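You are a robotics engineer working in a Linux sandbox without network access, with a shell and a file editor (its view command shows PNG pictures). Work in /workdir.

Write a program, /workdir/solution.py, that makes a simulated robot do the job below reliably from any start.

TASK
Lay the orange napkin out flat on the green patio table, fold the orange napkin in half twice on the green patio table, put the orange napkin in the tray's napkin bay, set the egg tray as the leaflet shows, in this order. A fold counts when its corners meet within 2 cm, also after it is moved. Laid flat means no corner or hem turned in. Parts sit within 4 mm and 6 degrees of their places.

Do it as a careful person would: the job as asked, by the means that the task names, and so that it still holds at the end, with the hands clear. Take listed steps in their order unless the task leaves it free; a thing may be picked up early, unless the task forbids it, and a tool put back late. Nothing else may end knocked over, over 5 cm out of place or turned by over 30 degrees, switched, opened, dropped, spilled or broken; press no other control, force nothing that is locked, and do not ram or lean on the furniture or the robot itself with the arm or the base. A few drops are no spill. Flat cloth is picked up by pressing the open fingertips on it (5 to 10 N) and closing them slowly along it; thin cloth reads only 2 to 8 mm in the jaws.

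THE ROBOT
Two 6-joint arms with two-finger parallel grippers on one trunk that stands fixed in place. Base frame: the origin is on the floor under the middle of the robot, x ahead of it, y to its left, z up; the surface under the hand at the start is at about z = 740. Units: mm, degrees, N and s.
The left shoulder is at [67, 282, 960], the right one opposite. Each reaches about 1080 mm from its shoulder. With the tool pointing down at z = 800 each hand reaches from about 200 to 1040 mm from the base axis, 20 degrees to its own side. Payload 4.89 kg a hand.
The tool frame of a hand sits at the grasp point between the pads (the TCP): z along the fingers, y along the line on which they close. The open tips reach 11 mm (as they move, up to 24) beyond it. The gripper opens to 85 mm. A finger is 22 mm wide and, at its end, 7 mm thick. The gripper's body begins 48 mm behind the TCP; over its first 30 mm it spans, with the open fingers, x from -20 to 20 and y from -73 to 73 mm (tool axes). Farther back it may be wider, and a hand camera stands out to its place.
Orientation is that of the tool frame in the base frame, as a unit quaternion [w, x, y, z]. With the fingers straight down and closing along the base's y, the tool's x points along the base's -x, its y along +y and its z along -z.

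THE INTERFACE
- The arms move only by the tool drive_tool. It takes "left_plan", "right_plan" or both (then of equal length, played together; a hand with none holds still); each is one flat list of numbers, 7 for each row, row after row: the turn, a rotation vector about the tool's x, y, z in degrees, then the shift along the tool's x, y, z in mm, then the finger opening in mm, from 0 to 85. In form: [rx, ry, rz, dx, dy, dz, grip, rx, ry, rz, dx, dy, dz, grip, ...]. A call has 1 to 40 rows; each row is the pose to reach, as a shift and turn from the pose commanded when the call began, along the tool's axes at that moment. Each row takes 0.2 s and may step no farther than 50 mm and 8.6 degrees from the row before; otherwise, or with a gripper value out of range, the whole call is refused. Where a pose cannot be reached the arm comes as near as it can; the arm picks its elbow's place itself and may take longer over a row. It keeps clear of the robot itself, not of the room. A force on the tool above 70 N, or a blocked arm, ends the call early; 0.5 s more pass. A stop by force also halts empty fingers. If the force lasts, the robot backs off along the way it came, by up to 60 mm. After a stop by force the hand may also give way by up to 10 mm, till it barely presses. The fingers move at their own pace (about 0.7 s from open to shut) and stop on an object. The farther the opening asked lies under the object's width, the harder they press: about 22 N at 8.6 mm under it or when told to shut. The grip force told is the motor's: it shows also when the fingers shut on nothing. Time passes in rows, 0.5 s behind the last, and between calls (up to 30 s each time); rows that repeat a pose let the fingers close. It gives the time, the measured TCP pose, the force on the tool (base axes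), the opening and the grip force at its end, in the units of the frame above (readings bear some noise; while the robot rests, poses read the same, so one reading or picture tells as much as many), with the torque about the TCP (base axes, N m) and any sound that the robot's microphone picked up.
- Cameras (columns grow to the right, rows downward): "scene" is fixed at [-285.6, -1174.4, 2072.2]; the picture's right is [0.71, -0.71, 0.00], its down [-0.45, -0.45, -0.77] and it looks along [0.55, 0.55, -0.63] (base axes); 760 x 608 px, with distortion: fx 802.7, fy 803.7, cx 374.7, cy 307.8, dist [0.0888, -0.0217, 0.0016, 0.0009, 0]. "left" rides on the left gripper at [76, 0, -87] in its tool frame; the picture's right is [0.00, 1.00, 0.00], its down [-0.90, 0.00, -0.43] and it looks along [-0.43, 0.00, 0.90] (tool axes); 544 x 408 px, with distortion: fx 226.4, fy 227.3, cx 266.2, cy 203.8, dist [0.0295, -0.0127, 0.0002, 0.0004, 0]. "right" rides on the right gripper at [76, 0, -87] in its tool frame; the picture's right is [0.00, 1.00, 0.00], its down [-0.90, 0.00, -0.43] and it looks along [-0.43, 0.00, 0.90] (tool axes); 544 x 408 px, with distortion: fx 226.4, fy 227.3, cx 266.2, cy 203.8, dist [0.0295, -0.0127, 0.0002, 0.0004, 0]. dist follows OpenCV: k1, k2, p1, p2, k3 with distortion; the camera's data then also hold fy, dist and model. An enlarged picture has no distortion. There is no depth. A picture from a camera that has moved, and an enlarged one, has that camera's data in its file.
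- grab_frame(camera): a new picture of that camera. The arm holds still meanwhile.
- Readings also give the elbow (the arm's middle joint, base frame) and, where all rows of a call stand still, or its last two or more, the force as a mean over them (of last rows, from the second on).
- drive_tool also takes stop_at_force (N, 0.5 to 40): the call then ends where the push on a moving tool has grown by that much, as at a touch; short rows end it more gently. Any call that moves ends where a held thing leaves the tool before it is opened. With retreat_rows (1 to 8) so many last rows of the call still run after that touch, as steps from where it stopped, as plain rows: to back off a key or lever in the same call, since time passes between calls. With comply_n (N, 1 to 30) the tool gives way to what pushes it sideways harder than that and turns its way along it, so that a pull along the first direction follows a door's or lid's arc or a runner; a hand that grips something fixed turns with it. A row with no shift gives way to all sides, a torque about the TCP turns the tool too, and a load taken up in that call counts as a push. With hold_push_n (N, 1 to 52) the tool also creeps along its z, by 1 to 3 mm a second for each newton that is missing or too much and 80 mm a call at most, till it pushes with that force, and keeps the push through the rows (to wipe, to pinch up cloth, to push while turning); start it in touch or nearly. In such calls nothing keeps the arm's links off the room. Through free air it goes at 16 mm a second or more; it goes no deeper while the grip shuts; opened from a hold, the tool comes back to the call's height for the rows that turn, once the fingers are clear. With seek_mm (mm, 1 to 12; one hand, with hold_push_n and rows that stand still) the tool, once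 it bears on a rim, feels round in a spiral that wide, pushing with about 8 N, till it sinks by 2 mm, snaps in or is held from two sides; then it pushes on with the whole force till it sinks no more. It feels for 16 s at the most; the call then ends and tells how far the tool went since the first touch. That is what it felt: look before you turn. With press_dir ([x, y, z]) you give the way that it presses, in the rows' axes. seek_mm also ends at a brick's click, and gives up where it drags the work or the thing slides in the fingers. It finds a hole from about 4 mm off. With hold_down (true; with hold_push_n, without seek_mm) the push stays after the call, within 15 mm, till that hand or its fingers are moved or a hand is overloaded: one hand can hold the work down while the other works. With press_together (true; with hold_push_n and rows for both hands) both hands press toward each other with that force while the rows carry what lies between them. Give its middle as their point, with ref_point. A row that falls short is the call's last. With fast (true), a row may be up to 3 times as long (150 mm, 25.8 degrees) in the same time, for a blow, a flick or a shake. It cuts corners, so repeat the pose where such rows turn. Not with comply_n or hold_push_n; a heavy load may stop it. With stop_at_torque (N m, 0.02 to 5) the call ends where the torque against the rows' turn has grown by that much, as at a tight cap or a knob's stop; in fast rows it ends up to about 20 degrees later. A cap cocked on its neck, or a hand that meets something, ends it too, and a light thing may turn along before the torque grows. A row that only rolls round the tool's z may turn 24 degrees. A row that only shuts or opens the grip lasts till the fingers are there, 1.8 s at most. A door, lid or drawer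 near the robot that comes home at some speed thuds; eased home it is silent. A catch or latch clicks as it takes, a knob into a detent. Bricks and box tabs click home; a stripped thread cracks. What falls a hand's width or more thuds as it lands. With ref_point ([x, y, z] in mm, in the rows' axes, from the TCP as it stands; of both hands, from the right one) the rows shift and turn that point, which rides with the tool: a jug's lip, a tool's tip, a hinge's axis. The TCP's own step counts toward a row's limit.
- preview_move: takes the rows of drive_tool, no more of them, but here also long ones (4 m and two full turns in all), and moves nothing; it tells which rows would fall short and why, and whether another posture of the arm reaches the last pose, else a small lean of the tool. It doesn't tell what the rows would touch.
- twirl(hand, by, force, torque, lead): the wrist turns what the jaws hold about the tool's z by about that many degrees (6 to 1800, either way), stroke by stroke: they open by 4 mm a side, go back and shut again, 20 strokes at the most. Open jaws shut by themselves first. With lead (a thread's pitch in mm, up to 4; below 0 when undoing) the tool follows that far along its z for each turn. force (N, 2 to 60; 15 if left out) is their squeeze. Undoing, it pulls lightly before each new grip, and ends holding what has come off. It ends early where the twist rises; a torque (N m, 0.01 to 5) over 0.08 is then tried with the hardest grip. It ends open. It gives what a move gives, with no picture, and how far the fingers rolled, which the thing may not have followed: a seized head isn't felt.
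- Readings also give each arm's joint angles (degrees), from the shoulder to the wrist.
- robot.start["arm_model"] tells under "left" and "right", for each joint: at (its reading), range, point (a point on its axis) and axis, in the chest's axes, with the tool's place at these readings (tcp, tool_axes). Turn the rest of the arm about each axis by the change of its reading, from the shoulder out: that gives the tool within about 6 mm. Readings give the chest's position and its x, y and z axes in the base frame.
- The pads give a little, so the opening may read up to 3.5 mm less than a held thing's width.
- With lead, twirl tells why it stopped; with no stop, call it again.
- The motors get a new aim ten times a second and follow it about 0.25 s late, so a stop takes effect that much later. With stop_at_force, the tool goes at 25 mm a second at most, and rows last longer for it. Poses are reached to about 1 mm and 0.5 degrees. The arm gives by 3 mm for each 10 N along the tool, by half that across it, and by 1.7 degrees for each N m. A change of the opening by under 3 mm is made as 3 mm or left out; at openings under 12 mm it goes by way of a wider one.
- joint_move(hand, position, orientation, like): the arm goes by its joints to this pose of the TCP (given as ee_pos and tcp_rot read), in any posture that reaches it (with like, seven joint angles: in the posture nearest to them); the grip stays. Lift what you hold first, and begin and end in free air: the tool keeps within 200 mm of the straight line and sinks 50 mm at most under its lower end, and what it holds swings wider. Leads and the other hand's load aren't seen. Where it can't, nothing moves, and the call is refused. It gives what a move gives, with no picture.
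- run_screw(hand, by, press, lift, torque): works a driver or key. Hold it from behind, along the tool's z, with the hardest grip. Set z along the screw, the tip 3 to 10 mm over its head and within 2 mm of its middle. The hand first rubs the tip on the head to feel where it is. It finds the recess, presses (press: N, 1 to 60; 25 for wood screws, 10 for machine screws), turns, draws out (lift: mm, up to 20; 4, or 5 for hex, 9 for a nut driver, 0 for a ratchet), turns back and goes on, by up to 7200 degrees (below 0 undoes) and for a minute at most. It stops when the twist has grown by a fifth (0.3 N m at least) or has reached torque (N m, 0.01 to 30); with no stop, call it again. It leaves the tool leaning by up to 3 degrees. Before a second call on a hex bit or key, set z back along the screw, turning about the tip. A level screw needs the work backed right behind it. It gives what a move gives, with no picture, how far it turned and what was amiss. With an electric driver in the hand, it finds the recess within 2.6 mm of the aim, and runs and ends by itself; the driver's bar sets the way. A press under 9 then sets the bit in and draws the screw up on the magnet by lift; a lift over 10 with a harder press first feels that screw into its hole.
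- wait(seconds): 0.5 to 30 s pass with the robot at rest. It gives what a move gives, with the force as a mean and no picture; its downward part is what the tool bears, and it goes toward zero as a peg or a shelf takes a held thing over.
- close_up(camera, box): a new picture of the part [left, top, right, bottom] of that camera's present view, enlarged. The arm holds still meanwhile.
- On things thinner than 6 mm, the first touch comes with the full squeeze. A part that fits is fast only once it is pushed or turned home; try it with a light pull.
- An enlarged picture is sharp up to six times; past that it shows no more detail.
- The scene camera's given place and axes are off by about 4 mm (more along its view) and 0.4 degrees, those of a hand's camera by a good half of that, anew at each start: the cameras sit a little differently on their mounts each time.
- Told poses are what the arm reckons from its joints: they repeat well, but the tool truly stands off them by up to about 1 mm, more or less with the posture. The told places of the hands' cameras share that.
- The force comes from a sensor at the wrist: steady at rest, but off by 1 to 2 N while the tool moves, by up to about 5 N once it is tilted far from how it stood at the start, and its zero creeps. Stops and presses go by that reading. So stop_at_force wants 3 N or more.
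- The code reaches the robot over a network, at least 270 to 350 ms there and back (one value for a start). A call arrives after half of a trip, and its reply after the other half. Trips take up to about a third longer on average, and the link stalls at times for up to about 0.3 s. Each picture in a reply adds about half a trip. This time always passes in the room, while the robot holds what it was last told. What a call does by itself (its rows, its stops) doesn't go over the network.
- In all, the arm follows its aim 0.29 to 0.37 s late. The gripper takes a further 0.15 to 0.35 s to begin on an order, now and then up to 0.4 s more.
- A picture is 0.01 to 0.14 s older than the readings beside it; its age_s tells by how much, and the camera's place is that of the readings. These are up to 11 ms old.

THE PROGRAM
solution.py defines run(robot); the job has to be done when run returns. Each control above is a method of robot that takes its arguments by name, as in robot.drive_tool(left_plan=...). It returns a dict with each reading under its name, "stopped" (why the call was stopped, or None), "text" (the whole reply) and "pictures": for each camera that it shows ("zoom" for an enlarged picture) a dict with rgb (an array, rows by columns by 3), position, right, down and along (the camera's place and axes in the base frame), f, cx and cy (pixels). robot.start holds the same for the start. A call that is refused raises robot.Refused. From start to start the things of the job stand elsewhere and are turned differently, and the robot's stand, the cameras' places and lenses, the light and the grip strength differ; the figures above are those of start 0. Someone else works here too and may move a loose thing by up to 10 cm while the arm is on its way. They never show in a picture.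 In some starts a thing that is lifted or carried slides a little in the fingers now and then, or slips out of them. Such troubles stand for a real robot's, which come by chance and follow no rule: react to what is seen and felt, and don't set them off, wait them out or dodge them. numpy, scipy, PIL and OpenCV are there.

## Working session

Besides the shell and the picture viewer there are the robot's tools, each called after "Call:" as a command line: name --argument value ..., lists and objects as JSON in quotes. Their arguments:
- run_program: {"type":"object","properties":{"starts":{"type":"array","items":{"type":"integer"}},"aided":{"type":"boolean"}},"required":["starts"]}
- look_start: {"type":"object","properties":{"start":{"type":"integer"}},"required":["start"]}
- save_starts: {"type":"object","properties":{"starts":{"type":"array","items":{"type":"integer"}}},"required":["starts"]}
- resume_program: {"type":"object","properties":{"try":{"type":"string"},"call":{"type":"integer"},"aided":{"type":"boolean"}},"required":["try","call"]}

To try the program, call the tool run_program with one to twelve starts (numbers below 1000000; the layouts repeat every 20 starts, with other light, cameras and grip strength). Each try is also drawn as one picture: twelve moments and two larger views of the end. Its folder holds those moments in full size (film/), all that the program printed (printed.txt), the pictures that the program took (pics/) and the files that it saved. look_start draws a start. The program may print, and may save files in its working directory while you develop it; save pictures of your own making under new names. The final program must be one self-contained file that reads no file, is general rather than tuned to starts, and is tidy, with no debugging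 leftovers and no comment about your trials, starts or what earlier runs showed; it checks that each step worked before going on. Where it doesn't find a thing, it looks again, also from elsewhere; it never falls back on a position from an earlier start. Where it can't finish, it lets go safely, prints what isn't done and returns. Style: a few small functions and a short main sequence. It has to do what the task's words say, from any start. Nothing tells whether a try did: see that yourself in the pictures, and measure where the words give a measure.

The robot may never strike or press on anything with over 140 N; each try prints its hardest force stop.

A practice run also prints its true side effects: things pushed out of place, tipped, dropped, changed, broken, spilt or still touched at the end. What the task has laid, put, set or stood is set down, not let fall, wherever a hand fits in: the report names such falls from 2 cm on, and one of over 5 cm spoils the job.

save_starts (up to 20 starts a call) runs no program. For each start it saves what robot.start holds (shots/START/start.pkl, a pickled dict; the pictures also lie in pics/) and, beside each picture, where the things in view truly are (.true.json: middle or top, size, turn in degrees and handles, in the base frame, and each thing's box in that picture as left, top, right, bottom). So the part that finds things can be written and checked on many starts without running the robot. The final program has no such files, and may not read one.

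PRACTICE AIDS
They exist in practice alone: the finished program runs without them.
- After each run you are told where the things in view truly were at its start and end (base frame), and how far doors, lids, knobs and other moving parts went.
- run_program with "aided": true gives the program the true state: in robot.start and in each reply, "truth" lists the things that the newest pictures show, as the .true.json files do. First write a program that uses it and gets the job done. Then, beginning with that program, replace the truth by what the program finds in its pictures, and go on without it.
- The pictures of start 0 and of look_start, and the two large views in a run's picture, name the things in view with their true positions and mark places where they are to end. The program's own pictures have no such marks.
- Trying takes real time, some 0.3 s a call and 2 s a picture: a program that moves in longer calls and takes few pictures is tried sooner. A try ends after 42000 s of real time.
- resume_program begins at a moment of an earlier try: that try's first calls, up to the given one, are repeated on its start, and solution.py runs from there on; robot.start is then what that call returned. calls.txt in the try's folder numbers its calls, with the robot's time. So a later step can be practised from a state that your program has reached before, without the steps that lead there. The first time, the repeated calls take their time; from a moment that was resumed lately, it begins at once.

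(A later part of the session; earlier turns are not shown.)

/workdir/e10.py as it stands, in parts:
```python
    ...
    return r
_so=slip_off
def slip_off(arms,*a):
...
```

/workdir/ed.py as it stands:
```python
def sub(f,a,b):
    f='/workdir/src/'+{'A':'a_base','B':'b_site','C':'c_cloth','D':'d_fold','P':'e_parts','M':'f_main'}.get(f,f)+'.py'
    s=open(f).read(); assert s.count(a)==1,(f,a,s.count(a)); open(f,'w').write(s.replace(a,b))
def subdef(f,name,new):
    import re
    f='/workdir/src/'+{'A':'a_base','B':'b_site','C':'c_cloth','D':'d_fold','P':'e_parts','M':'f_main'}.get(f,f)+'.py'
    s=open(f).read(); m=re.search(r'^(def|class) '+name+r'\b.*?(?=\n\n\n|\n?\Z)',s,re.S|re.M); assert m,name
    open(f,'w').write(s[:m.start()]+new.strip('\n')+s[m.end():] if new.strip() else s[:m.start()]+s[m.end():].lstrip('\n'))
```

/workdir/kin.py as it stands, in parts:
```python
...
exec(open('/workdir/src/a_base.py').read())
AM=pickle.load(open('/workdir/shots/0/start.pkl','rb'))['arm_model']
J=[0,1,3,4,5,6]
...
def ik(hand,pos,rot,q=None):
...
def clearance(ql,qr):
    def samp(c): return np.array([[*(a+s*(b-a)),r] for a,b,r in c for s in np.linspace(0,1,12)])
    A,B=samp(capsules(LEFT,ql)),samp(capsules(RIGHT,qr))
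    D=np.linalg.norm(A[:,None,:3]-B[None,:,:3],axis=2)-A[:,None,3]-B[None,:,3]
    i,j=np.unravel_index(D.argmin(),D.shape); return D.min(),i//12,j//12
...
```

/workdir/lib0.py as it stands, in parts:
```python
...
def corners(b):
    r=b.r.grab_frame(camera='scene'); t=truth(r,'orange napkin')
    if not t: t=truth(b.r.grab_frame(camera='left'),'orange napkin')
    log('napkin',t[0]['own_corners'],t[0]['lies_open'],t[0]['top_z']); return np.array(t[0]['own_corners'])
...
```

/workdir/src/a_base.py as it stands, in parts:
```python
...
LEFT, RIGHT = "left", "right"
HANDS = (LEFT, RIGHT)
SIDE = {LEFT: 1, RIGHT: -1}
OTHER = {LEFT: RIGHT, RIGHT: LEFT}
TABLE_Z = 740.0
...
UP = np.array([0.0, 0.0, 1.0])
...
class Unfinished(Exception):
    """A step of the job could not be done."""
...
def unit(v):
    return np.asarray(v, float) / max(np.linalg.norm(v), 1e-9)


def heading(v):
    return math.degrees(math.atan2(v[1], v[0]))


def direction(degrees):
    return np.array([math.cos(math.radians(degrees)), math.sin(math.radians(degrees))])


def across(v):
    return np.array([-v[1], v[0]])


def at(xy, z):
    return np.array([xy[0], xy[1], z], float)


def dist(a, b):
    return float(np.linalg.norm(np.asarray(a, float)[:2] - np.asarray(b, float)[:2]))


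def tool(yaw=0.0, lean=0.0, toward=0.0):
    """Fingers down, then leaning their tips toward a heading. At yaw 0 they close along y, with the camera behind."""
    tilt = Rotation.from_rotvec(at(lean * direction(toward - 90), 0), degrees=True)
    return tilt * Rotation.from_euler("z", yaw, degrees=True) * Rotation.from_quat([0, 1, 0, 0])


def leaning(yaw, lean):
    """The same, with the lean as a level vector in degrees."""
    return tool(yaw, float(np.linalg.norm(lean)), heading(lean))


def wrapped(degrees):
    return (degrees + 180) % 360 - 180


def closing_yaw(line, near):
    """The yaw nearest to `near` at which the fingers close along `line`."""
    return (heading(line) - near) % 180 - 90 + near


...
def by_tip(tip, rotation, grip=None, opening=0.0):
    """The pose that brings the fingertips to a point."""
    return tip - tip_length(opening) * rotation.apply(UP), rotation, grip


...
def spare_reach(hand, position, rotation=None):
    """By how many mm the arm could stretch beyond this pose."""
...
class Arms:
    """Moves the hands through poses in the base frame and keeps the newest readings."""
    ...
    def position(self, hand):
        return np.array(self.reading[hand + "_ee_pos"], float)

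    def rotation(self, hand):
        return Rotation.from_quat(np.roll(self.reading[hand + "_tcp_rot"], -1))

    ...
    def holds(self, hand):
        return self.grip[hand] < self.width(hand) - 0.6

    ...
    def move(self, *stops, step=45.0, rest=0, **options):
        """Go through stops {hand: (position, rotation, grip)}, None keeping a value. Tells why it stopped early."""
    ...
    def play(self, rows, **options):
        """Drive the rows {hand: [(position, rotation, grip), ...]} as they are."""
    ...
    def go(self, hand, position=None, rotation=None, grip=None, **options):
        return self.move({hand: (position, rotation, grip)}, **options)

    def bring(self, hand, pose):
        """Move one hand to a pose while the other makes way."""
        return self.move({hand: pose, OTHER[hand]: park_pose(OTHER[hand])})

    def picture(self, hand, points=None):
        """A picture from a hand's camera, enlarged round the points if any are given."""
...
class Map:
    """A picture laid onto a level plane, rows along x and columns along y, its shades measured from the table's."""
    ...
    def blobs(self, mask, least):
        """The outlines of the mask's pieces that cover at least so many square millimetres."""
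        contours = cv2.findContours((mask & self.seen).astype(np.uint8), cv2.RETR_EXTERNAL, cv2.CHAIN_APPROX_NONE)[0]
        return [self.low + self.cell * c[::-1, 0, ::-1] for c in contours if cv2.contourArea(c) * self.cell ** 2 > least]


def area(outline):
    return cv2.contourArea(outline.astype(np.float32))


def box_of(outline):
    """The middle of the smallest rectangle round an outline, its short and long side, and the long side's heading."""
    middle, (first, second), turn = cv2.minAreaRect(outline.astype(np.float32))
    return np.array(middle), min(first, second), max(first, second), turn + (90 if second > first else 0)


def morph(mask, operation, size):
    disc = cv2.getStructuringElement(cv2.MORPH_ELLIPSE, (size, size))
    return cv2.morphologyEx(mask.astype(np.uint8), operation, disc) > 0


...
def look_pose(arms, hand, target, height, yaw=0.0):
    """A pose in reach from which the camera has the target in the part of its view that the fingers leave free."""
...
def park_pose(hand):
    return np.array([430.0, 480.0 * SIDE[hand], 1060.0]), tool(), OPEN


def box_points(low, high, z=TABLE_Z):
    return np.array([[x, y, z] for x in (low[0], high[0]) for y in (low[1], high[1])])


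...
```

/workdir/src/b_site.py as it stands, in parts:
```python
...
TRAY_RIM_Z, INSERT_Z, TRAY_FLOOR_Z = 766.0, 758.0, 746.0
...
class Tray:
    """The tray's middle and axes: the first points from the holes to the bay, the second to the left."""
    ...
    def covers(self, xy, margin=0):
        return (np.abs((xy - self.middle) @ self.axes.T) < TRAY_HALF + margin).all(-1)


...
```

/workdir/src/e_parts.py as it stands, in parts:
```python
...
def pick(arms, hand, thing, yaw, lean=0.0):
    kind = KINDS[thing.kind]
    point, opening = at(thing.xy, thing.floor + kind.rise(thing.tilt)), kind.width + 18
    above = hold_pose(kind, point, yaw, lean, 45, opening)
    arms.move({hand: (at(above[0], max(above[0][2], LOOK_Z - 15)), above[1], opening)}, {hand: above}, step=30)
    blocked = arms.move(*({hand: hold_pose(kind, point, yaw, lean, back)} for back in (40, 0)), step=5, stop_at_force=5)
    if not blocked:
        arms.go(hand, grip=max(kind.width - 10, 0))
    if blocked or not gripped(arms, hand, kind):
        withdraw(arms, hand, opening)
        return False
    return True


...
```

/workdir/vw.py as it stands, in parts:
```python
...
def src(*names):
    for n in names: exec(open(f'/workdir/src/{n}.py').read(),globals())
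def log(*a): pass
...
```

```bash
cd /workdir; cp src/c_cloth.py v/c_cloth_old.py; cp src/d_fold.py v/d_fold_old.py; cat > src/c_cloth.py <<'E'


# ---------------------------------------------------------------- seeing and holding the napkin

NAPKIN = 315.0
PINCHES = {1: (26, 0.0, 7), 2: (29, 1.4, 8), 4: (32, 3.0, 9)}  # layers: bite, drop of the outer fingertip, push
INSET = 16.0


def napkin_in(plan, tray):
    """The napkin's outline on a map, anticlockwise, or None."""
    orange = morph((plan.red > 0.55) & (plan.red - plan.blue > 0.85) & plan.seen, cv2.MORPH_OPEN, 5)
    hem = (plan.red - plan.blue > 0.42) & morph(orange, cv2.MORPH_DILATE, 25) & ~tray.covers(plan.xy, 6)
    outlines = plan.blobs(morph(morph(orange | hem, cv2.MORPH_CLOSE, 11), cv2.MORPH_OPEN, 3), 6000)
    if not outlines:
        return None
    outline = max(outlines, key=area)
    return outline if cv2.contourArea(outline.astype(np.float32), True) > 0 else outline[::-1]


def see_napkin(arms, site):
    """The napkin's outline from above. The right hand looks while the left one holds the napkin."""
    low, high = np.array([site.front - 25, site.lane - 260]), np.array([site.front + 450, site.lane + 220])
    busy = arms.holds(LEFT)
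    for hand, height, wider in ((RIGHT, 520, 0), (RIGHT, 600, 150)) if busy else ((LEFT, 520, 0), (RIGHT, 560, 150), (LEFT, 600, 300)):
        pose = look_pose(arms, hand, at((low + high) / 2 - [40 * busy, 70 * busy], TABLE_Z), height)
        arms.move({hand: pose}) if busy else arms.bring(hand, pose)
        view = arms.picture(hand, box_points(low - wider, high + wider))
        outline = napkin_in(Map(view, low - [35, 70 + wider], high + [70, 110 + wider]), site.tray)
        if outline is not None:
            return outline
    raise Unfinished("the napkin is not to be seen")


def turning(points):
    edges = np.roll(points, -1, 0) - points
    angles = np.degrees(np.arctan2(edges[:, 1], edges[:, 0]))
    return wrapped(angles - np.roll(angles, 1))


class Corner:
    """A corner of an outline: its point, and the directions and lengths of the edges that leave it."""

    def __init__(self, points, i):
        self.point = points[i]
        ends = [points[i - 1], points[(i + 1) % len(points)]]
        self.edges = [unit(end - self.point) for end in ends]
        self.lengths = [dist(end, self.point) for end in ends]
        self.angle = 180 - turning(points)[i]
        self.out = unit(self.normal(0) + self.normal(1))
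        self.square = math.exp(-((self.angle - 90) / 18) ** 2) * min(1, min(self.lengths) / 60)

    def normal(self, k):
        """The outward normal of edge k."""
        return across(self.edges[k]) * (-1 if k else 1)

    def on_edge(self, k, distance):
        return self.point + distance * self.edges[k], self.normal(k)


def corners_of(outline):
    """The outline's outward corners, without those at which it hardly bends."""
    points = cv2.approxPolyDP(outline.astype(np.float32), 4.0, True)[:, 0].astype(float)
    while len(points) > 4 and np.abs(turning(points)).min() < 20:
        points = np.delete(points, np.abs(turning(points)).argmin(), 0)
    return [corner for corner in (Corner(points, i) for i in range(len(points))) if corner.angle < 165]


class Sheet:
    """An outline taken as a rectangle: its axes, its sizes along them and its corners, keyed by their signs along the axes."""

    def __init__(self, outline):
        ahead = direction((box_of(outline)[3] + 45) % 90 - 45)
        self.outline, self.axes = outline, np.array([ahead, across(ahead)])
        local = outline @ self.axes.T
        low, high = local.min(0), local.max(0)
        self.size, self.middle, self.area = high - low, (low + high) / 2 @ self.axes, area(outline)
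        self.corners, self.gap = {}, 0.0
        for signs in itertools.product((-1, 1), repeat=2):
            gaps = np.linalg.norm(local - np.where(np.array(signs) > 0, high, low), axis=1)
            self.corners[signs] = ((local[gaps < gaps.min() + 35] * signs).max(0) * signs) @ self.axes
            self.gap = max(self.gap, gaps.min())
        log('   sheet', rnd(self.size), 'area', round(self.area / NAPKIN ** 2, 3), 'gap', round(self.gap), 'turn', round(heading(ahead)), [rnd(c) for c in self.corners.values()])

    def measures(self, size, within):
        """Whether it is a whole rectangle of this size."""
        return np.abs(self.size - size).max() < within and self.gap < 1.4 * within and self.area > np.prod(np.array(size) - 0.6 * within)

    def spot(self, signs, axis, inset=INSET):
        """A point near a corner, on the edge that faces along an axis, and that edge's outward normal."""
        return self.corners[signs] - inset * signs[1 - axis] * self.axes[1 - axis], signs[axis] * self.axes[axis]


def pinch(arms, grips, layers=1):
    """For {hand: (point on the edge, outward normal, yaw)}: pin the cloth with one fingertip and draw the other up to it.
    The tool leans just so far that the outer finger skims the table and catches the lowest layer."""
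    bite, drop, push = PINCHES[layers]

    def pose(hand, width, height):
        point, normal, yaw = grips[hand]
        slope = drop / (max(width, 8) + 7)
        tip = at(point - (bite - width / 2) * normal, TABLE_Z + height + slope * (width / 2 + 7))
        return by_tip(tip, leaning(yaw, -math.degrees(slope) * normal), width, width)
    opening = bite + 10
    arms.move(*({h: pose(h, opening, height) for h in grips} for height in (130, 36)))
    if len(grips) > 1:
        arms.move({h: pose(h, opening, 8) for h in grips}, step=5, stop_at_force=5)
    for hand in grips:
        arms.go(hand, *pose(hand, opening, -6), step=4, stop_at_force=3.5)
    floor = {h: arms.position(h)[2] - pose(h, opening, 0)[0][2] for h in grips}
    if max(floor.values()) > 16:
        return False
    arms.play({h: [pose(h, w, floor[h]) for w in (*np.linspace(opening, 0, 9)[1:], 0)] for h in grips}, hold_push_n=push)
    arms.move({h: (arms.position(h) + 0.5 * UP, None, None) for h in grips}, rest=2)
    return all(map(arms.holds, grips))


def let_go(arms, site):
    """Free the hands. What still hangs from them is first laid down on the table."""
    def release(hands):
        if hands:
            arms.move({h: (None, None, 40) for h in hands}, {h: (arms.position(h) + 110 * UP, None, None) for h in hands}, step=30)
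            arms.move({h: park_pose(h) for h in hands})
    hanging = [h for h in HANDS if arms.holds(h) and arms.position(h)[2] > TABLE_Z + 60]
    release([h for h in HANDS if h not in hanging and arms.grip[h] < 50])
    if hanging:
        arms.move(*({h: (np.array([site.front + x, site.lane + 130 * SIDE[h] * (len(hanging) - 1), z]), None, None) for h in hanging}
                    for x, z in ((110, 1130), (130, 1000), (270, TABLE_Z + 50))), step=30)
    release(hanging)


# ---------------------------------------------------------------- laying the napkin flat

def take_corner(arms, site, outline, hint):
    """With the left hand, pinch the tip of the napkin that looks most like one of its own corners."""
    def merit(corner):
        near = 0 if hint is None else math.exp(-dist(corner.point, hint) / 30)
        awkward = spare_reach(LEFT, at(corner.point, 880)) < 5 or site.tray.covers(corner.point, 30) or corner.point[0] < site.front + 5
        return corner.square + near + (180 - corner.angle + dist(corner.point, outline.mean(0))) / 300 - 5 * awkward
    corner = max(corners_of(outline), key=merit)
    return pinch(arms, {LEFT: (corner.point, corner.out, closing_yaw(corner.out, 0))})


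def lay_tail(arms, site, yaw):
    """Hang the napkin from the left hand and draw it out to the left, so that its farthest corner trails. Gives that corner."""
    def pose(out, height, lean):
        return {LEFT: by_tip(np.array([site.front + 125, site.lane + out, TABLE_Z + height]), tool(yaw, lean, -90))}
    arms.move({LEFT: (arms.position(LEFT) + 60 * UP, None, None), RIGHT: park_pose(RIGHT)}, pose(20, 400, 35), pose(-20, 500, 50), step=35)
    arms.move(pose(-170, 500, 55), step=25, rest=4)
    arms.move(pose(-150, 460, 55), pose(110, 290, 45), pose(330, 120, 35), step=25)
    return min(corners_of(see_napkin(arms, site)), key=lambda c: c.point[1]) if arms.holds(LEFT) else None


def lay_across(arms, site, rotations, span, depth):
    """Hang the napkin between both hands, draw it taut and drag it over the table's front edge onto the top."""
    def poses(x, z, width):
        middle = site.lane - max(width - 290, 0) / 2
        return {h: (np.array([site.front + x, middle + SIDE[h] * width / 2, z]), rotations[h], None) for h in HANDS}
    arms.move({h: (arms.position(h) + 60 * UP, None, None) for h in HANDS}, poses(110, 1090, span - 25), step=35)
    if not all(map(arms.holds, HANDS)):
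        return False
    taut = arms.move(poses(110, 1090, span + 14), step=4, stop_at_force=3)
    span = dist(arms.position(LEFT), arms.position(RIGHT)) - (6 if taut else 10)
    if all(map(arms.holds, HANDS)):
        path = ((-45, 1085), (-45, 960), (20, 840), (depth - 60, 800), (depth, TABLE_Z + 32))
        arms.move(*(poses(x, z, span) for x, z in path), step=28)
    return all(map(arms.holds, HANDS))


def slide_off(arms, hands):
    """Open the hands that hold the far hem low over the table and draw them on, so that the hem falls flat."""
    arms.move(*({h: (arms.position(h) + [ahead, 0, up], None, 30) for h in hands} for ahead, up in ((0, 0), (30, 6), (36, 100))), step=30)


def spread_from_corner(arms, site):
    """With one corner in the left hand, find its neighbour and lay the napkin out by the two. Gives a corner that it saw."""
    for yaw in (0, -165):
        tail = lay_tail(arms, site, yaw)
        if tail is None:
            return None
        log('   tail', rnd(tail.point), round(tail.angle), rnd(tail.lengths), round(dist(tail.point, arms.position(LEFT))))
        if abs(tail.angle - 90) < 30:
            break
    if dist(tail.point, arms.position(LEFT)) < 335 or abs(tail.angle - 90) > 30:
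        return tail.point
    far = int(tail.edges[1][0] > tail.edges[0][0])
    point, normal = tail.on_edge(far, min(75, tail.lengths[far] - 5))
    helper = closing_yaw(normal, 0)
    if not pinch(arms, {RIGHT: (point, normal, helper)}):
        return tail.point
    if not lay_across(arms, site, {LEFT: tool(yaw, 30, -90), RIGHT: tool(helper, 20, 90)}, 350, 285):
        return None
    slide_off(arms, [RIGHT])
    corner = min(corners_of(see_napkin(arms, site)), key=lambda c: c.point[0])
    log('   neighbour', rnd(corner.point), round(corner.angle), rnd(corner.lengths), round(dist(corner.point, arms.position(LEFT))))
    point, normal = corner.on_edge(int(corner.edges[1][1] > corner.edges[0][1]), INSET)
    if not pinch(arms, {RIGHT: (point, normal, closing_yaw(normal, 45))}):
        return corner.point
    if lay_across(arms, site, {LEFT: tool(-90 if yaw else 90, 30, -90), RIGHT: tool(90)}, 272, 330):
        slide_off(arms, HANDS)
    return None


def spread_by_hem(arms, site, outline):
    """If the napkin's near hem shows whole, lay it out by the two corners of that hem. Gives whether it shows."""
    near = sorted(corners_of(outline), key=lambda c: c.point[0])[:2]
    if abs(dist(near[0].point, near[1].point) - NAPKIN) > 14 or min(c.square for c in near) < 0.6:
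        return False
    left, right = sorted(near, key=lambda c: -c.point[1])
    along = unit(left.point - right.point)
    grips = {h: (c.point - SIDE[h] * INSET * along, across(along), closing_yaw(across(along), -90 * SIDE[h]))
             for h, c in ((LEFT, left), (RIGHT, right))}
    if pinch(arms, grips) and lay_across(arms, site, {h: tool(-90 * SIDE[h]) for h in HANDS}, 282, 330):
        slide_off(arms, HANDS)
    return True


def smooth_corners(arms, sheet):
    """Stroke the two far corners outward with shut fingertips."""
    def poses(short, height):
        spots = {h: sheet.spot((-1, SIDE[h]), 0, 13)[0] + (NAPKIN - short) * sheet.axes[0] for h in HANDS}
        return {h: by_tip(at(spots[h], TABLE_Z + height), tool(heading(sheet.axes[0]) - 90 * SIDE[h]), 0) for h in HANDS}
    arms.move(poses(54, 130), poses(54, 12))
    arms.move(poses(48, 7), poses(26, 5), poses(16, 3), poses(13, 0.5), step=5, rest=2)
    arms.move(poses(13, 130))


def flatten(arms, site):
    """Lay the napkin out flat in its lane. Gives the sheet."""
    hint = None
    for _ in range(12):
        let_go(arms, site)
        sheet = Sheet(see_napkin(arms, site))
        if sheet.measures((NAPKIN - 10, NAPKIN), 24) and dist(sheet.middle, (site.front + 200, site.lane)) < 32:
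            smooth_corners(arms, sheet)
            sheet = Sheet(see_napkin(arms, site))
            if sheet.measures((NAPKIN, NAPKIN), 12):
                return sheet
        if not spread_by_hem(arms, site, sheet.outline):
            hint = spread_from_corner(arms, site) if take_corner(arms, site, sheet.outline, hint) else None
    raise Unfinished("the napkin does not lie flat")
E
cat > src/d_fold.py <<'E'


# ---------------------------------------------------------------- folding the napkin

FLAP = 12.0
HALF = NAPKIN / 2


def turn_over(arms, grips, targets, splay, layers):
    """Carry a pinched edge in an arc to its targets, the fingers leaning with the cloth, and leave it there."""
    def pose(hand, degrees):
        point, normal, yaw = grips[hand]
        start, end = point - 24 * normal, targets[hand] + FLAP * normal
        cos, sin = direction(degrees)
        tip = at((start + end) / 2 + cos * (start - end) / 2, TABLE_Z + 7 + 3 * layers + 0.22 * dist(start, end) * (1 - abs(cos) + sin))
        return by_tip(tip, leaning(yaw, splay[hand] + 36 * np.clip((degrees - 45) / 105, 0, 1) * normal))
    arms.move(*({h: pose(h, degrees) for h in grips} for degrees in range(15, 181, 15)), step=20, rest=1)
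    if all(map(arms.holds, grips)):
        slip_off(arms, grips)


def slip_off(arms, hands, opening=14):
    """Open the fingers a little and draw them off the cloth along their length."""
    SNAP(arms)
    arms.move({h: (None, None, opening) for h in hands})
    back = {h: arms.position(h) - 30 * arms.rotation(h).apply(UP) - 5 * UP for h in hands}
    arms.move(*({h: (back[h] + rise * UP, None, None) for h in hands} for rise in (0, 40, 90)), step=20)


def fold(arms, sheet, axis, layers):
    """Bring the edge that faces along an axis onto the opposite one. With two layers, one hand leans aside to make room for the other."""
    first = RIGHT if axis and sheet.middle[1] > NEAR_SWITCH else LEFT
    ends = {first: -1, OTHER[first]: 1} if axis else SIDE

    def spot(hand, side):
        return sheet.spot((ends[hand], side) if axis else (side, ends[hand]), axis, FAR_INSET if axis and layers == 1 and ends[hand] > 0 else INSET)
    grips = {h: (*spot(h, 1), closing_yaw(sheet.axes[axis], 0 if axis else -90 * SIDE[h])) for h in HANDS}
    splay = {h: -25 * (layers > 1 and h == first) * ends[h] * sheet.axes[1 - axis] for h in HANDS}
    if layers > 1:
        arms.go(OTHER[first], *park_pose(OTHER[first]))
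        if not pinch(arms, {first: grips[first]}, layers):
            return
        tip = at(grips[first][0] - 27 * grips[first][1], TABLE_Z + 10)
        arms.move(*({first: by_tip(tip, leaning(grips[first][2], share * splay[first]))} for share in (0, 1)))
    if pinch(arms, {h: grips[h] for h in HANDS if not arms.holds(h)}, layers):
        turn_over(arms, grips, {h: spot(h, -1)[0] for h in HANDS}, splay, layers)


def carry_to_bay(arms, sheet, tray, signs, axis, lay):
    """Hang the folded napkin from the left hand and lay it into the bay."""
    if all(signs):
        point, normal = sheet.spot(signs, axis, 18)
    else:
        normal = np.array(signs) @ sheet.axes
        point = sheet.middle + normal * sheet.size[axis] / 2
    arm = point - FLAP * normal - sheet.middle
    turn = wrapped(lay + heading(tray.axes[0]) - heading(arm))
    turn = 90 * round(turn / 90) + heading(tray.axes[0]) - heading(sheet.axes[0])
    yaw = closing_yaw(normal, -turn / 2 - 20)
    if not pinch(arms, {LEFT: (point, normal, yaw)}, 4):
        return
    out, length = direction(heading(arm) + turn), 2 * np.linalg.norm(arm) + 10
    end = tray.bay + np.linalg.norm(arm) * out

    def pose(xy, height, turned, lean):
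        return {LEFT: by_tip(at(xy, TABLE_Z + height), leaning(yaw + turned, -lean * out))}
    start = arms.position(LEFT)[:2]
    arms.move(pose(start, 30, 0, 0), pose(start + 0.3 * arm, length + 45, 0, 0), pose(end - (length + DRAG) * out, length + 45, turn, 10), step=25, rest=3)
    if arms.holds(LEFT):
        SNAP(arms)
        arms.move(*(pose(end - back * out, height, turn, lean) for back, height, lean in
                    ((length + DRAG - 10, length + 10, 10), (0.6 * length, 0.55 * length, 18), (25, 42, 25), (0, 22, 25))), step=18, rest=1)
        slip_off(arms, [LEFT], 20)


def see_bay(arms, tray):
    """The napkin in the bay as a sheet, or None."""
    arms.bring(LEFT, look_pose(arms, LEFT, at(tray.bay, TRAY_FLOOR_Z), 380))
    outline = napkin_in(Map(arms.picture(LEFT, box_points(tray.bay - 150, tray.bay + 150)), tray.bay - 150, tray.bay + 150, TRAY_FLOOR_Z + 3), tray)
    return None if outline is None else Sheet(outline)
E
cat > fake.py <<'E'
"""kinematic fake robot: IK error and arm clearance along what the program commands"""
exec(open('/workdir/kin.py').read())
def log(*a): pass
def rnd(v,n=0): return np.round(np.array(v,float),n).tolist()
def SNAP(a): pass
for n in ('b_site','c_cloth','d_fold','e_parts'): exec(open(f'/workdir/src/{n}.py').read())
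ST=pickle.load(open('/workdir/shots/0/start.pkl','rb'))
class Fake:
    def __init__(s):
        s.start=dict(ST); s.r=dict(ST); s.q={h:None for h in HANDS}; s.worst={}
        s.pose={h:(np.array(ST[h+'_ee_pos']),Rotation.from_quat(np.roll(ST[h+'_tcp_rot'],-1))) for h in HANDS}
        for h in HANDS: s.q[h]=ik(h,*s.pose[h])[0]
    def drive_tool(s,**k):
        f=sys._getframe(1)
        while f.f_code.co_name in ('play','move','go','bring'): f=f.f_back
        name=f.f_code.co_name+('/'+f.f_back.f_code.co_name if f.f_code.co_name in('pinch','slip_off') else ''); base=dict(s.pose); plans={h:np.reshape(k[h+'_plan'],(-1,7)) for h in HANDS if h+'_plan' in k}
        for h,p in plans.items():
            d=np.diff(np.vstack([np.zeros(7),p]),axis=0); assert np.linalg.norm(d[:,3:6],axis=1).max()<50,name
            rs=[Rotation.identity()]+[Rotation.from_rotvec(r,degrees=True) for r in p[:,:3]]; assert max((a.inv()*b).magnitude() for a,b in zip(rs,rs[1:]))<math.radians(8.6),name
        for i in range(len(next(iter(plans.values())))):
            w=s.worst.setdefault(name,[0,999,0,None]); stop=False
            for h,p in plans.items():
                pos,rot=base[h][0]+base[h][1].apply(p[i,3:6]),base[h][1]*Rotation.from_rotvec(p[i,:3],degrees=True)
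                if 'stop_at_force' in k and pos[2]<764.5: pos[2]=764.5
                s.pose[h]=(pos,rot); q,e=ik(h,pos,rot,s.q[h]); w[2]=max(w[2],np.abs(q-s.q[h]).max()); s.q[h]=q
                if e>w[0]: w[0]=e; w[3]=(h[0],rnd(pos),rnd(q))
                s.r[h+'_ee_pos']=pos; s.r[h+'_tcp_rot']=np.roll(rot.as_quat(),1); s.r[h+'_width']=max(p[i,6],2.0)
            w[1]=min(w[1],clearance(s.q[LEFT],s.q[RIGHT])[0])
        s.r['stopped']=None; return dict(s.r)
class FSite:
    def __init__(s,T): s.front,s.lane=T[0]-355,T[1]+10; s.tray=Tray(np.array(T)+[-142,338],0,(0,0))
def poly(*p):
    p=np.array(p,float); return np.vstack([np.linspace(a,b,100,endpoint=False) for a,b in zip(p,np.roll(p,-1,0))])
def rect(x0,x1,y0,y1): return poly((x0,y0),(x1,y0),(x1,y1),(x0,y1))
def report(T,r,lim=25):
    print(T,*[f"\n    {k}: err {v[0]:.0f} {v[3] if v[0]>1.5 else ''} clear {v[1]:.0f} dq {v[2]:.0f}" for k,v in r.worst.items() if v[0]>1.5 or v[1]<lim or v[2]>22])
E
cat > /tmp/k.py <<'E'
exec(open('/workdir/fake.py').read())
FAR_INSET=30; DRAG=50
mode=sys.argv[1]
for T in [(680,120),(680,-80),(880,120),(880,-80),(780,20)]:
    s=FSite(T); f,l=s.front,s.lane
    def new():
        r=Fake(); a=Arms(r); a.move({h:park_pose(h) for h in HANDS}); return r,a
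    if mode=='flat':
      for flip in (0,1):
        r,a=new()
        outs=[poly((f+125,l-100),(f+220,l-10),(f+150,l+250),(f+30,l-10))[::1] , poly((f+40,l-10),(f+290,l-210),(f+290,l+160))]
        if flip: outs.insert(0,poly((f+125,l-60),(f+220,l-30),(f+150,l+250),(f+30,l-30)))
        def see_napkin(arms,site):
            low, high = np.array([site.front - 25, site.lane - 260]), np.array([site.front + 450, site.lane + 220]); busy=arms.holds(LEFT)
            pose=look_pose(arms,RIGHT if busy else LEFT,at((low + high) / 2 - [40 * busy, 70 * busy], TABLE_Z),520)
            arms.move({RIGHT:pose}) if busy else arms.bring(LEFT,pose)
            return outs.pop(0) if busy else None
        see_napkin(a,s); take_corner(a,s,rect(f+150,f+300,l-80,l+80),None); spread_from_corner(a,s); let_go(a,s); see_napkin(a,s)
        spread_by_hem(a,s,rect(f+45,f+360,l-157,l+158)); let_go(a,s); see_napkin(a,s); smooth_corners(a,Sheet(rect(f+45,f+360,l-157,l+158))); see_napkin(a,s)
        report((T,flip),r)
    else:
      for v,NEAR_SWITCH in (('A',85),('B',-999),('B',999)):
        r,a=new(); a.bring(LEFT,look_pose(a,LEFT,np.array([f+212,l-20,740]),520))
        fold(a,Sheet(rect(f+45,f+360,l-157,l+158)),int(v=='B'),1); report((T,v,NEAR_SWITCH,1),r); 
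        if NEAR_SWITCH==999: continue
        r.worst={}; a.bring(LEFT,look_pose(a,LEFT,np.array([f+212,l-20,740]),520))
        fold(a,Sheet(rect(f+45,f+360,l-157,l) if v=='B' else rect(f+45,f+202,l-157,l+158)),int(v=='A'),2); report((T,v,2),r,60)
E
python /tmp/k.py flat
```

```text
Traceback (most recent call last):
  File "/tmp/k.py", line 19, in <module>
    spread_by_hem(a,s,rect(f+45,f+360,l-157,l+158)); let_go(a,s); see_napkin(a,s); smooth_corners(a,Sheet(rect(f+45,f+360,l-157,l+158))); see_napkin(a,s)
                                                                                                                                          ~~~~~~~~~~^^^^^
  File "/tmp/k.py", line 17, in see_napkin
    return outs.pop(0) if busy else None
           ~~~~~~~~^^^
IndexError: pop from empty list
```

```bash
cd /workdir; python /tmp/k.py fold | tr '\n' ' ' | sed 's/((/\n((/g; s/  */ /g; s/err 0 //g; s/err 1 //g'
```

```text
((680, 120), 'A', 85, 1) turn_over: err 18 ('l', [372.0, 272.0, 788.0], [5.0, 44.0, 164.0, 246.0, 93.0, -86.0]) clear 198 dq 16 slip_off/turn_over: err 63 ('l', [350.0, 272.0, 829.0], [5.0, 23.0, 164.0, 229.0, 93.0, -86.0]) clear 197 dq 14 
((680, 120), 'A', 2) pinch/fold: clear 37 dq 8 turn_over: clear 32 dq 7 slip_off/turn_over: clear 32 dq 5 
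((680, 120), 'B', -999, 1) 
((680, 120), 'B', 2) 
((680, 120), 'B', 999, 1) pinch/fold: err 179 ('r', [655.0, 280.0, 893.0], [41.0, 80.0, 2.0, 74.0, 90.0, 41.0]) clear 75 dq 28 
((680, -80), 'A', 85, 1) 
((680, -80), 'A', 2) pinch/fold: clear 37 dq 16 turn_over: clear 15 dq 7 slip_off/turn_over: clear -0 dq 4 
((680, -80), 'B', -999, 1) turn_over: err 847 ('l', [655.0, -187.0, 832.0], [42.0, 112.0, 2.0, -66.0, 113.0, 49.0]) clear 69 dq 118 slip_off/turn_over: err 841 ('l', [655.0, -247.0, 809.0], [46.0, 112.0, 2.0, -66.0, 126.0, 50.0]) clear 74 dq 6 
((680, -80), 'B', 2) <module>: err 956 ('l', [587.0, -78.0, 1163.0], [31.0, 112.0, 2.0, -66.0, 90.0, 24.0]) clear 130 dq 7 fold: err 796 ('l', [658.0, -86.0, 774.0], [30.0, 29.0, 150.0, -66.0, 90.0, -60.0]) clear 333 dq 148 pinch/fold: err 953 ('l', [594.0, -79.0, 1142.0], [30.0, 112.0, 2.0, -66.0, 88.0, 23.0]) clear 272 dq 9 turn_over: err 707 ('l', [620.0, -76.0, 836.0], [24.0, 29.0, 150.0, -66.0, 67.0, -64.0]) clear 168 dq 11 slip_off/turn_over: err 444 ('l', [351.0, -65.0, 877.0], [50.0, 31.0, 156.0, -66.0, 100.0, -44.0]) clear 168 dq 9 
((680, -80), 'B', 999, 1) 
((880, 120), 'A', 85, 1) pinch/fold: err 40 ('r', [877.0, -11.0, 893.0], [18.0, 84.0, 2.0, 70.0, 90.0, -72.0]) clear 199 dq 30 
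((880, 120), 'A', 2) pinch/fold: clear 37 dq 16 turn_over: clear 32 dq 5 slip_off/turn_over: clear 32 dq 4 
((880, 120), 'B', -999, 1) turn_over: err 897 ('l', [855.0, 13.0, 832.0], [25.0, 112.0, 2.0, -66.0, 118.0, 31.0]) clear 19 dq 118 slip_off/turn_over: err 902 ('l', [855.0, -47.0, 789.0], [30.0, 112.0, 2.0, -66.0, 135.0, 29.0]) clear 21 dq 3 
((880, 120), 'B', 2) <module>: err 977 ('l', [754.0, 131.0, 1168.0], [11.0, 112.0, 2.0, -66.0, 91.0, 8.0]) clear 113 dq 6 fold: err 816 ('l', [858.0, 114.0, 774.0], [12.0, 34.0, 142.0, -66.0, 90.0, -78.0]) clear 412 dq 140 pinch/fold: err 972 ('l', [764.0, 129.0, 1146.0], [10.0, 112.0, 2.0, -66.0, 91.0, 6.0]) clear 244 dq 27 turn_over: err 783 ('l', [820.0, 124.0, 836.0], [4.0, 30.0, 145.0, -66.0, 65.0, -85.0]) clear 116 dq 9 slip_off/turn_over: err 441 ('l', [551.0, 135.0, 877.0], [9.0, 30.0, 159.0, -66.0, 72.0, -75.0]) clear 116 dq 4 
((880, 120), 'B', 999, 1) pinch/fold: err 918 ('r', [855.0, 280.0, 893.0], [34.0, 39.0, 122.0, -66.0, 89.0, 34.0]) clear 56 dq 131 turn_over: err 889 ('r', [855.0, 223.0, 836.0], [31.0, 42.0, 125.0, -66.0, 90.0, 31.0]) clear -32 dq 4 slip_off/turn_over: err 772 ('r', [855.0, -47.0, 879.0], [7.0, 38.0, 132.0, -66.0, 54.0, 8.0]) clear -25 dq 2 
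((880, -80), 'A', 85, 1) 
((880, -80), 'A', 2) pinch/fold: clear 37 dq 13 turn_over: clear 32 dq 7 slip_off/turn_over: clear 32 dq 3 
((880, -80), 'B', -999, 1) turn_over: err 952 ('l', [855.0, -56.0, 885.0], [25.0, 112.0, 2.0, -66.0, 100.0, 28.0]) clear 65 dq 115 slip_off/turn_over: err 912 ('l', [855.0, -247.0, 846.0], [39.0, 112.0, 2.0, -66.0, 132.0, 41.0]) clear 83 dq 3 
((880, -80), 'B', 2) <module>: err 990 ('l', [772.0, -121.0, 1045.0], [34.0, 112.0, 2.0, -66.0, 119.0, 21.0]) clear 165 dq 151 fold: err 583 ('l', [858.0, -86.0, 774.0], [-139.0, -59.0, 2.0, -66.0, 90.0, 131.0]) clear 170 dq 5 pinch/fold: err 623 ('l', [876.0, -86.0, 894.0], [-140.0, -49.0, 2.0, -66.0, 91.0, 130.0]) clear 273 dq 118 turn_over: err 499 ('l', [568.0, -76.0, 771.0], [-119.0, -95.0, 116.0, -66.0, 72.0, 145.0]) clear 41 dq 17 slip_off/turn_over: err 499 ('l', [568.0, -76.0, 771.0], [-119.0, -95.0, 116.0, -66.0, 72.0, 145.0]) clear 178 dq 5 
((880, -80), 'B', 999, 1) pinch/fold: err 241 ('r', [855.0, 80.0, 893.0], [24.0, 91.0, 2.0, 57.0, 90.0, 24.0]) clear 41 dq 27 turn_over: err 810 ('l', [586.0, -211.0, 809.0], [47.0, 112.0, 2.0, -66.0, 114.0, 56.0]) clear 64 dq 114 slip_off/turn_over: err 820 ('l', [586.0, -247.0, 829.0], [49.0, 112.0, 2.0, -66.0, 123.0, 54.0]) clear 258 dq 2 
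((780, 20), 'A', 85, 1) 
((780, 20), 'A', 2) pinch/fold: clear 37 dq 15 turn_over: clear 32 dq 5 slip_off/turn_over: clear 32 dq 3 
((780, 20), 'B', -999, 1) turn_over: err 856 ('l', [755.0, -99.0, 820.0], [35.0, 112.0, 2.0, -66.0, 118.0, 43.0]) clear 46 dq 107 slip_off/turn_over: err 865 ('l', [755.0, -147.0, 809.0], [38.0, 112.0, 2.0, -66.0, 131.0, 40.0]) clear 45 dq 4 
((780, 20), 'B', 2) <module>: err 965 ('l', [672.0, 29.0, 1165.0], [21.0, 112.0, 2.0, -66.0, 90.0, 15.0]) clear 123 dq 8 fold: err 803 ('l', [758.0, 14.0, 774.0], [21.0, 31.0, 148.0, -66.0, 90.0, -70.0]) clear 368 dq 146 pinch/fold: err 961 ('l', [680.0, 28.0, 1143.0], [20.0, 112.0, 2.0, -66.0, 89.0, 13.0]) clear 260 dq 9 turn_over: err 743 ('l', [720.0, 24.0, 836.0], [13.0, 28.0, 149.0, -66.0, 66.0, -75.0]) clear 143 dq 7 slip_off/turn_over: err 424 ('l', [451.0, 35.0, 877.0], [28.0, 30.0, 159.0, -66.0, 86.0, -60.0]) clear 143 dq 4 
((780, 20), 'B', 999, 1) pinch/fold: err 110 ('r', [755.0, 180.0, 893.0], [32.0, 86.0, 2.0, 68.0, 90.0, 32.0]) clear 52 dq 28 
```

```bash
cd /workdir
cat > /tmp/k2.py <<'E'
exec(open('/workdir/kin.py').read())
def poses(T,side,near,back=25,rel=36,fwd=0):
    f,l=T[0]-355,T[1]+10; x0=f+40+(425-f)*.15; out=[]
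    for y,z,lean in ((l+side*130,750,0),(l+side*130,870,0),(l+side*60,850,5),(l,870,15),(l-side*90,830,rel),(l-side*146,753,rel),(l-side*165,830,rel)):
        P={}
        for h in HANDS:
            b=back*(h==near)-fwd*(h!=near)*(len(out)>1)
            P[h]=by_tip(np.array([x0+(16 if h==near else 141),y,750 if h==near and len(out)==1 else z]),leaning(0,np.array([b,side*lean])))[:2]
        out.append(P)
    return out
def ev(T,side,near,**k):
    P=poses(T,side,near,**k); sp=[spare_reach(h,*p[h]) for p in P for h in HANDS]; q={h:None for h in HANDS}; cl=[]
    if min(sp)>0 and max(sp)<680:
        for p in P:
            for h in HANDS: q[h]=ik(h,*p[h],q[h])[0]
            cl.append(clearance(q[LEFT],q[RIGHT])[0])
    return f"{min(sp):4.0f}/{812-max(sp):3.0f}/{min(cl) if cl else -99:3.0f}"
print('cols: L->R nearL, L->R nearR, R->L nearL, R->L nearR  (spare/stretch/clear)')
for tx in (680,780,880):
    for ty in (-80,-30,20,70,120):
        print((tx,ty),*[ev((tx,ty),s,n) for s in (1,-1) for n in HANDS],sep='   ')
E
python /tmp/k2.py; python - <<'E'
import json
print(sorted(set(tuple(int(v) for v in [x for x in json.load(open(f'/workdir/shots/{s}/pics/000_scene.true.json'))['things'] if 'table' in x['name']][0]['top'][:2])+(s,) for s in range(20))))
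E
```

```text
cols: L->R nearL, L->R nearR, R->L nearL, R->L nearR  (spare/stretch/clear)
(680, -80)     66/309/ 19    -36/106/-99     84/175/ 32    127/194/ 32
(680, -30)    115/266/ 31      7/118/-99     42/140/ 32    154/233/ 32
(680, 20)    158/225/ 32     50/146/ 32     -1/114/-99    105/275/ 27
(680, 70)    119/186/ 32     93/183/ 32    -45/103/-99     56/318/ 18
(680, 120)     79/152/ 32    134/223/ 32    -90/ 92/-99      7/346/ 19
(780, -80)     42/363/ 32    -80/197/-99     35/252/ 32     75/265/ 32
(780, -30)     89/325/ 32    -38/209/-99     -5/225/-99    111/297/ 32
(780, 20)    104/290/ 32      3/230/ 32    -46/206/-99     80/332/ 32
(780, 70)     67/259/ 32     43/258/ 32    -88/195/-99     32/370/ 32
(780, 120)     30/232/ 32     82/291/ 32   -131/191/-99    -16/411/-99
(880, -80)     10/425/ 32   -128/287/-99    -19/332/-99     17/341/ 32
(880, -30)     56/392/ 32    -88/298/-99    -57/311/-99     51/368/ 32
(880, 20)     44/362/ 32    -49/315/-99    -96/295/-99     47/398/ 32
(880, 70)     10/336/ 32    -12/337/-99   -136/286/-99      1/432/ 32
(880, 120)    -25/314/-99     25/364/ 32   -177/285/-99    -45/467/-99
[(680, 70, 11), (680, 70, 18), (680, 120, 2), (730, -80, 1), (730, -80, 13), (730, -30, 19), (730, 70, 16), (780, -30, 15), (780, 20, 3), (780, 20, 5), (780, 120, 7), (780, 120, 8), (780, 120, 17), (830, 20, 0), (830, 20, 14), (830, 70, 4), (830, 70, 9), (830, 70, 12), (830, 120, 10), (880, -80, 6)]
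```

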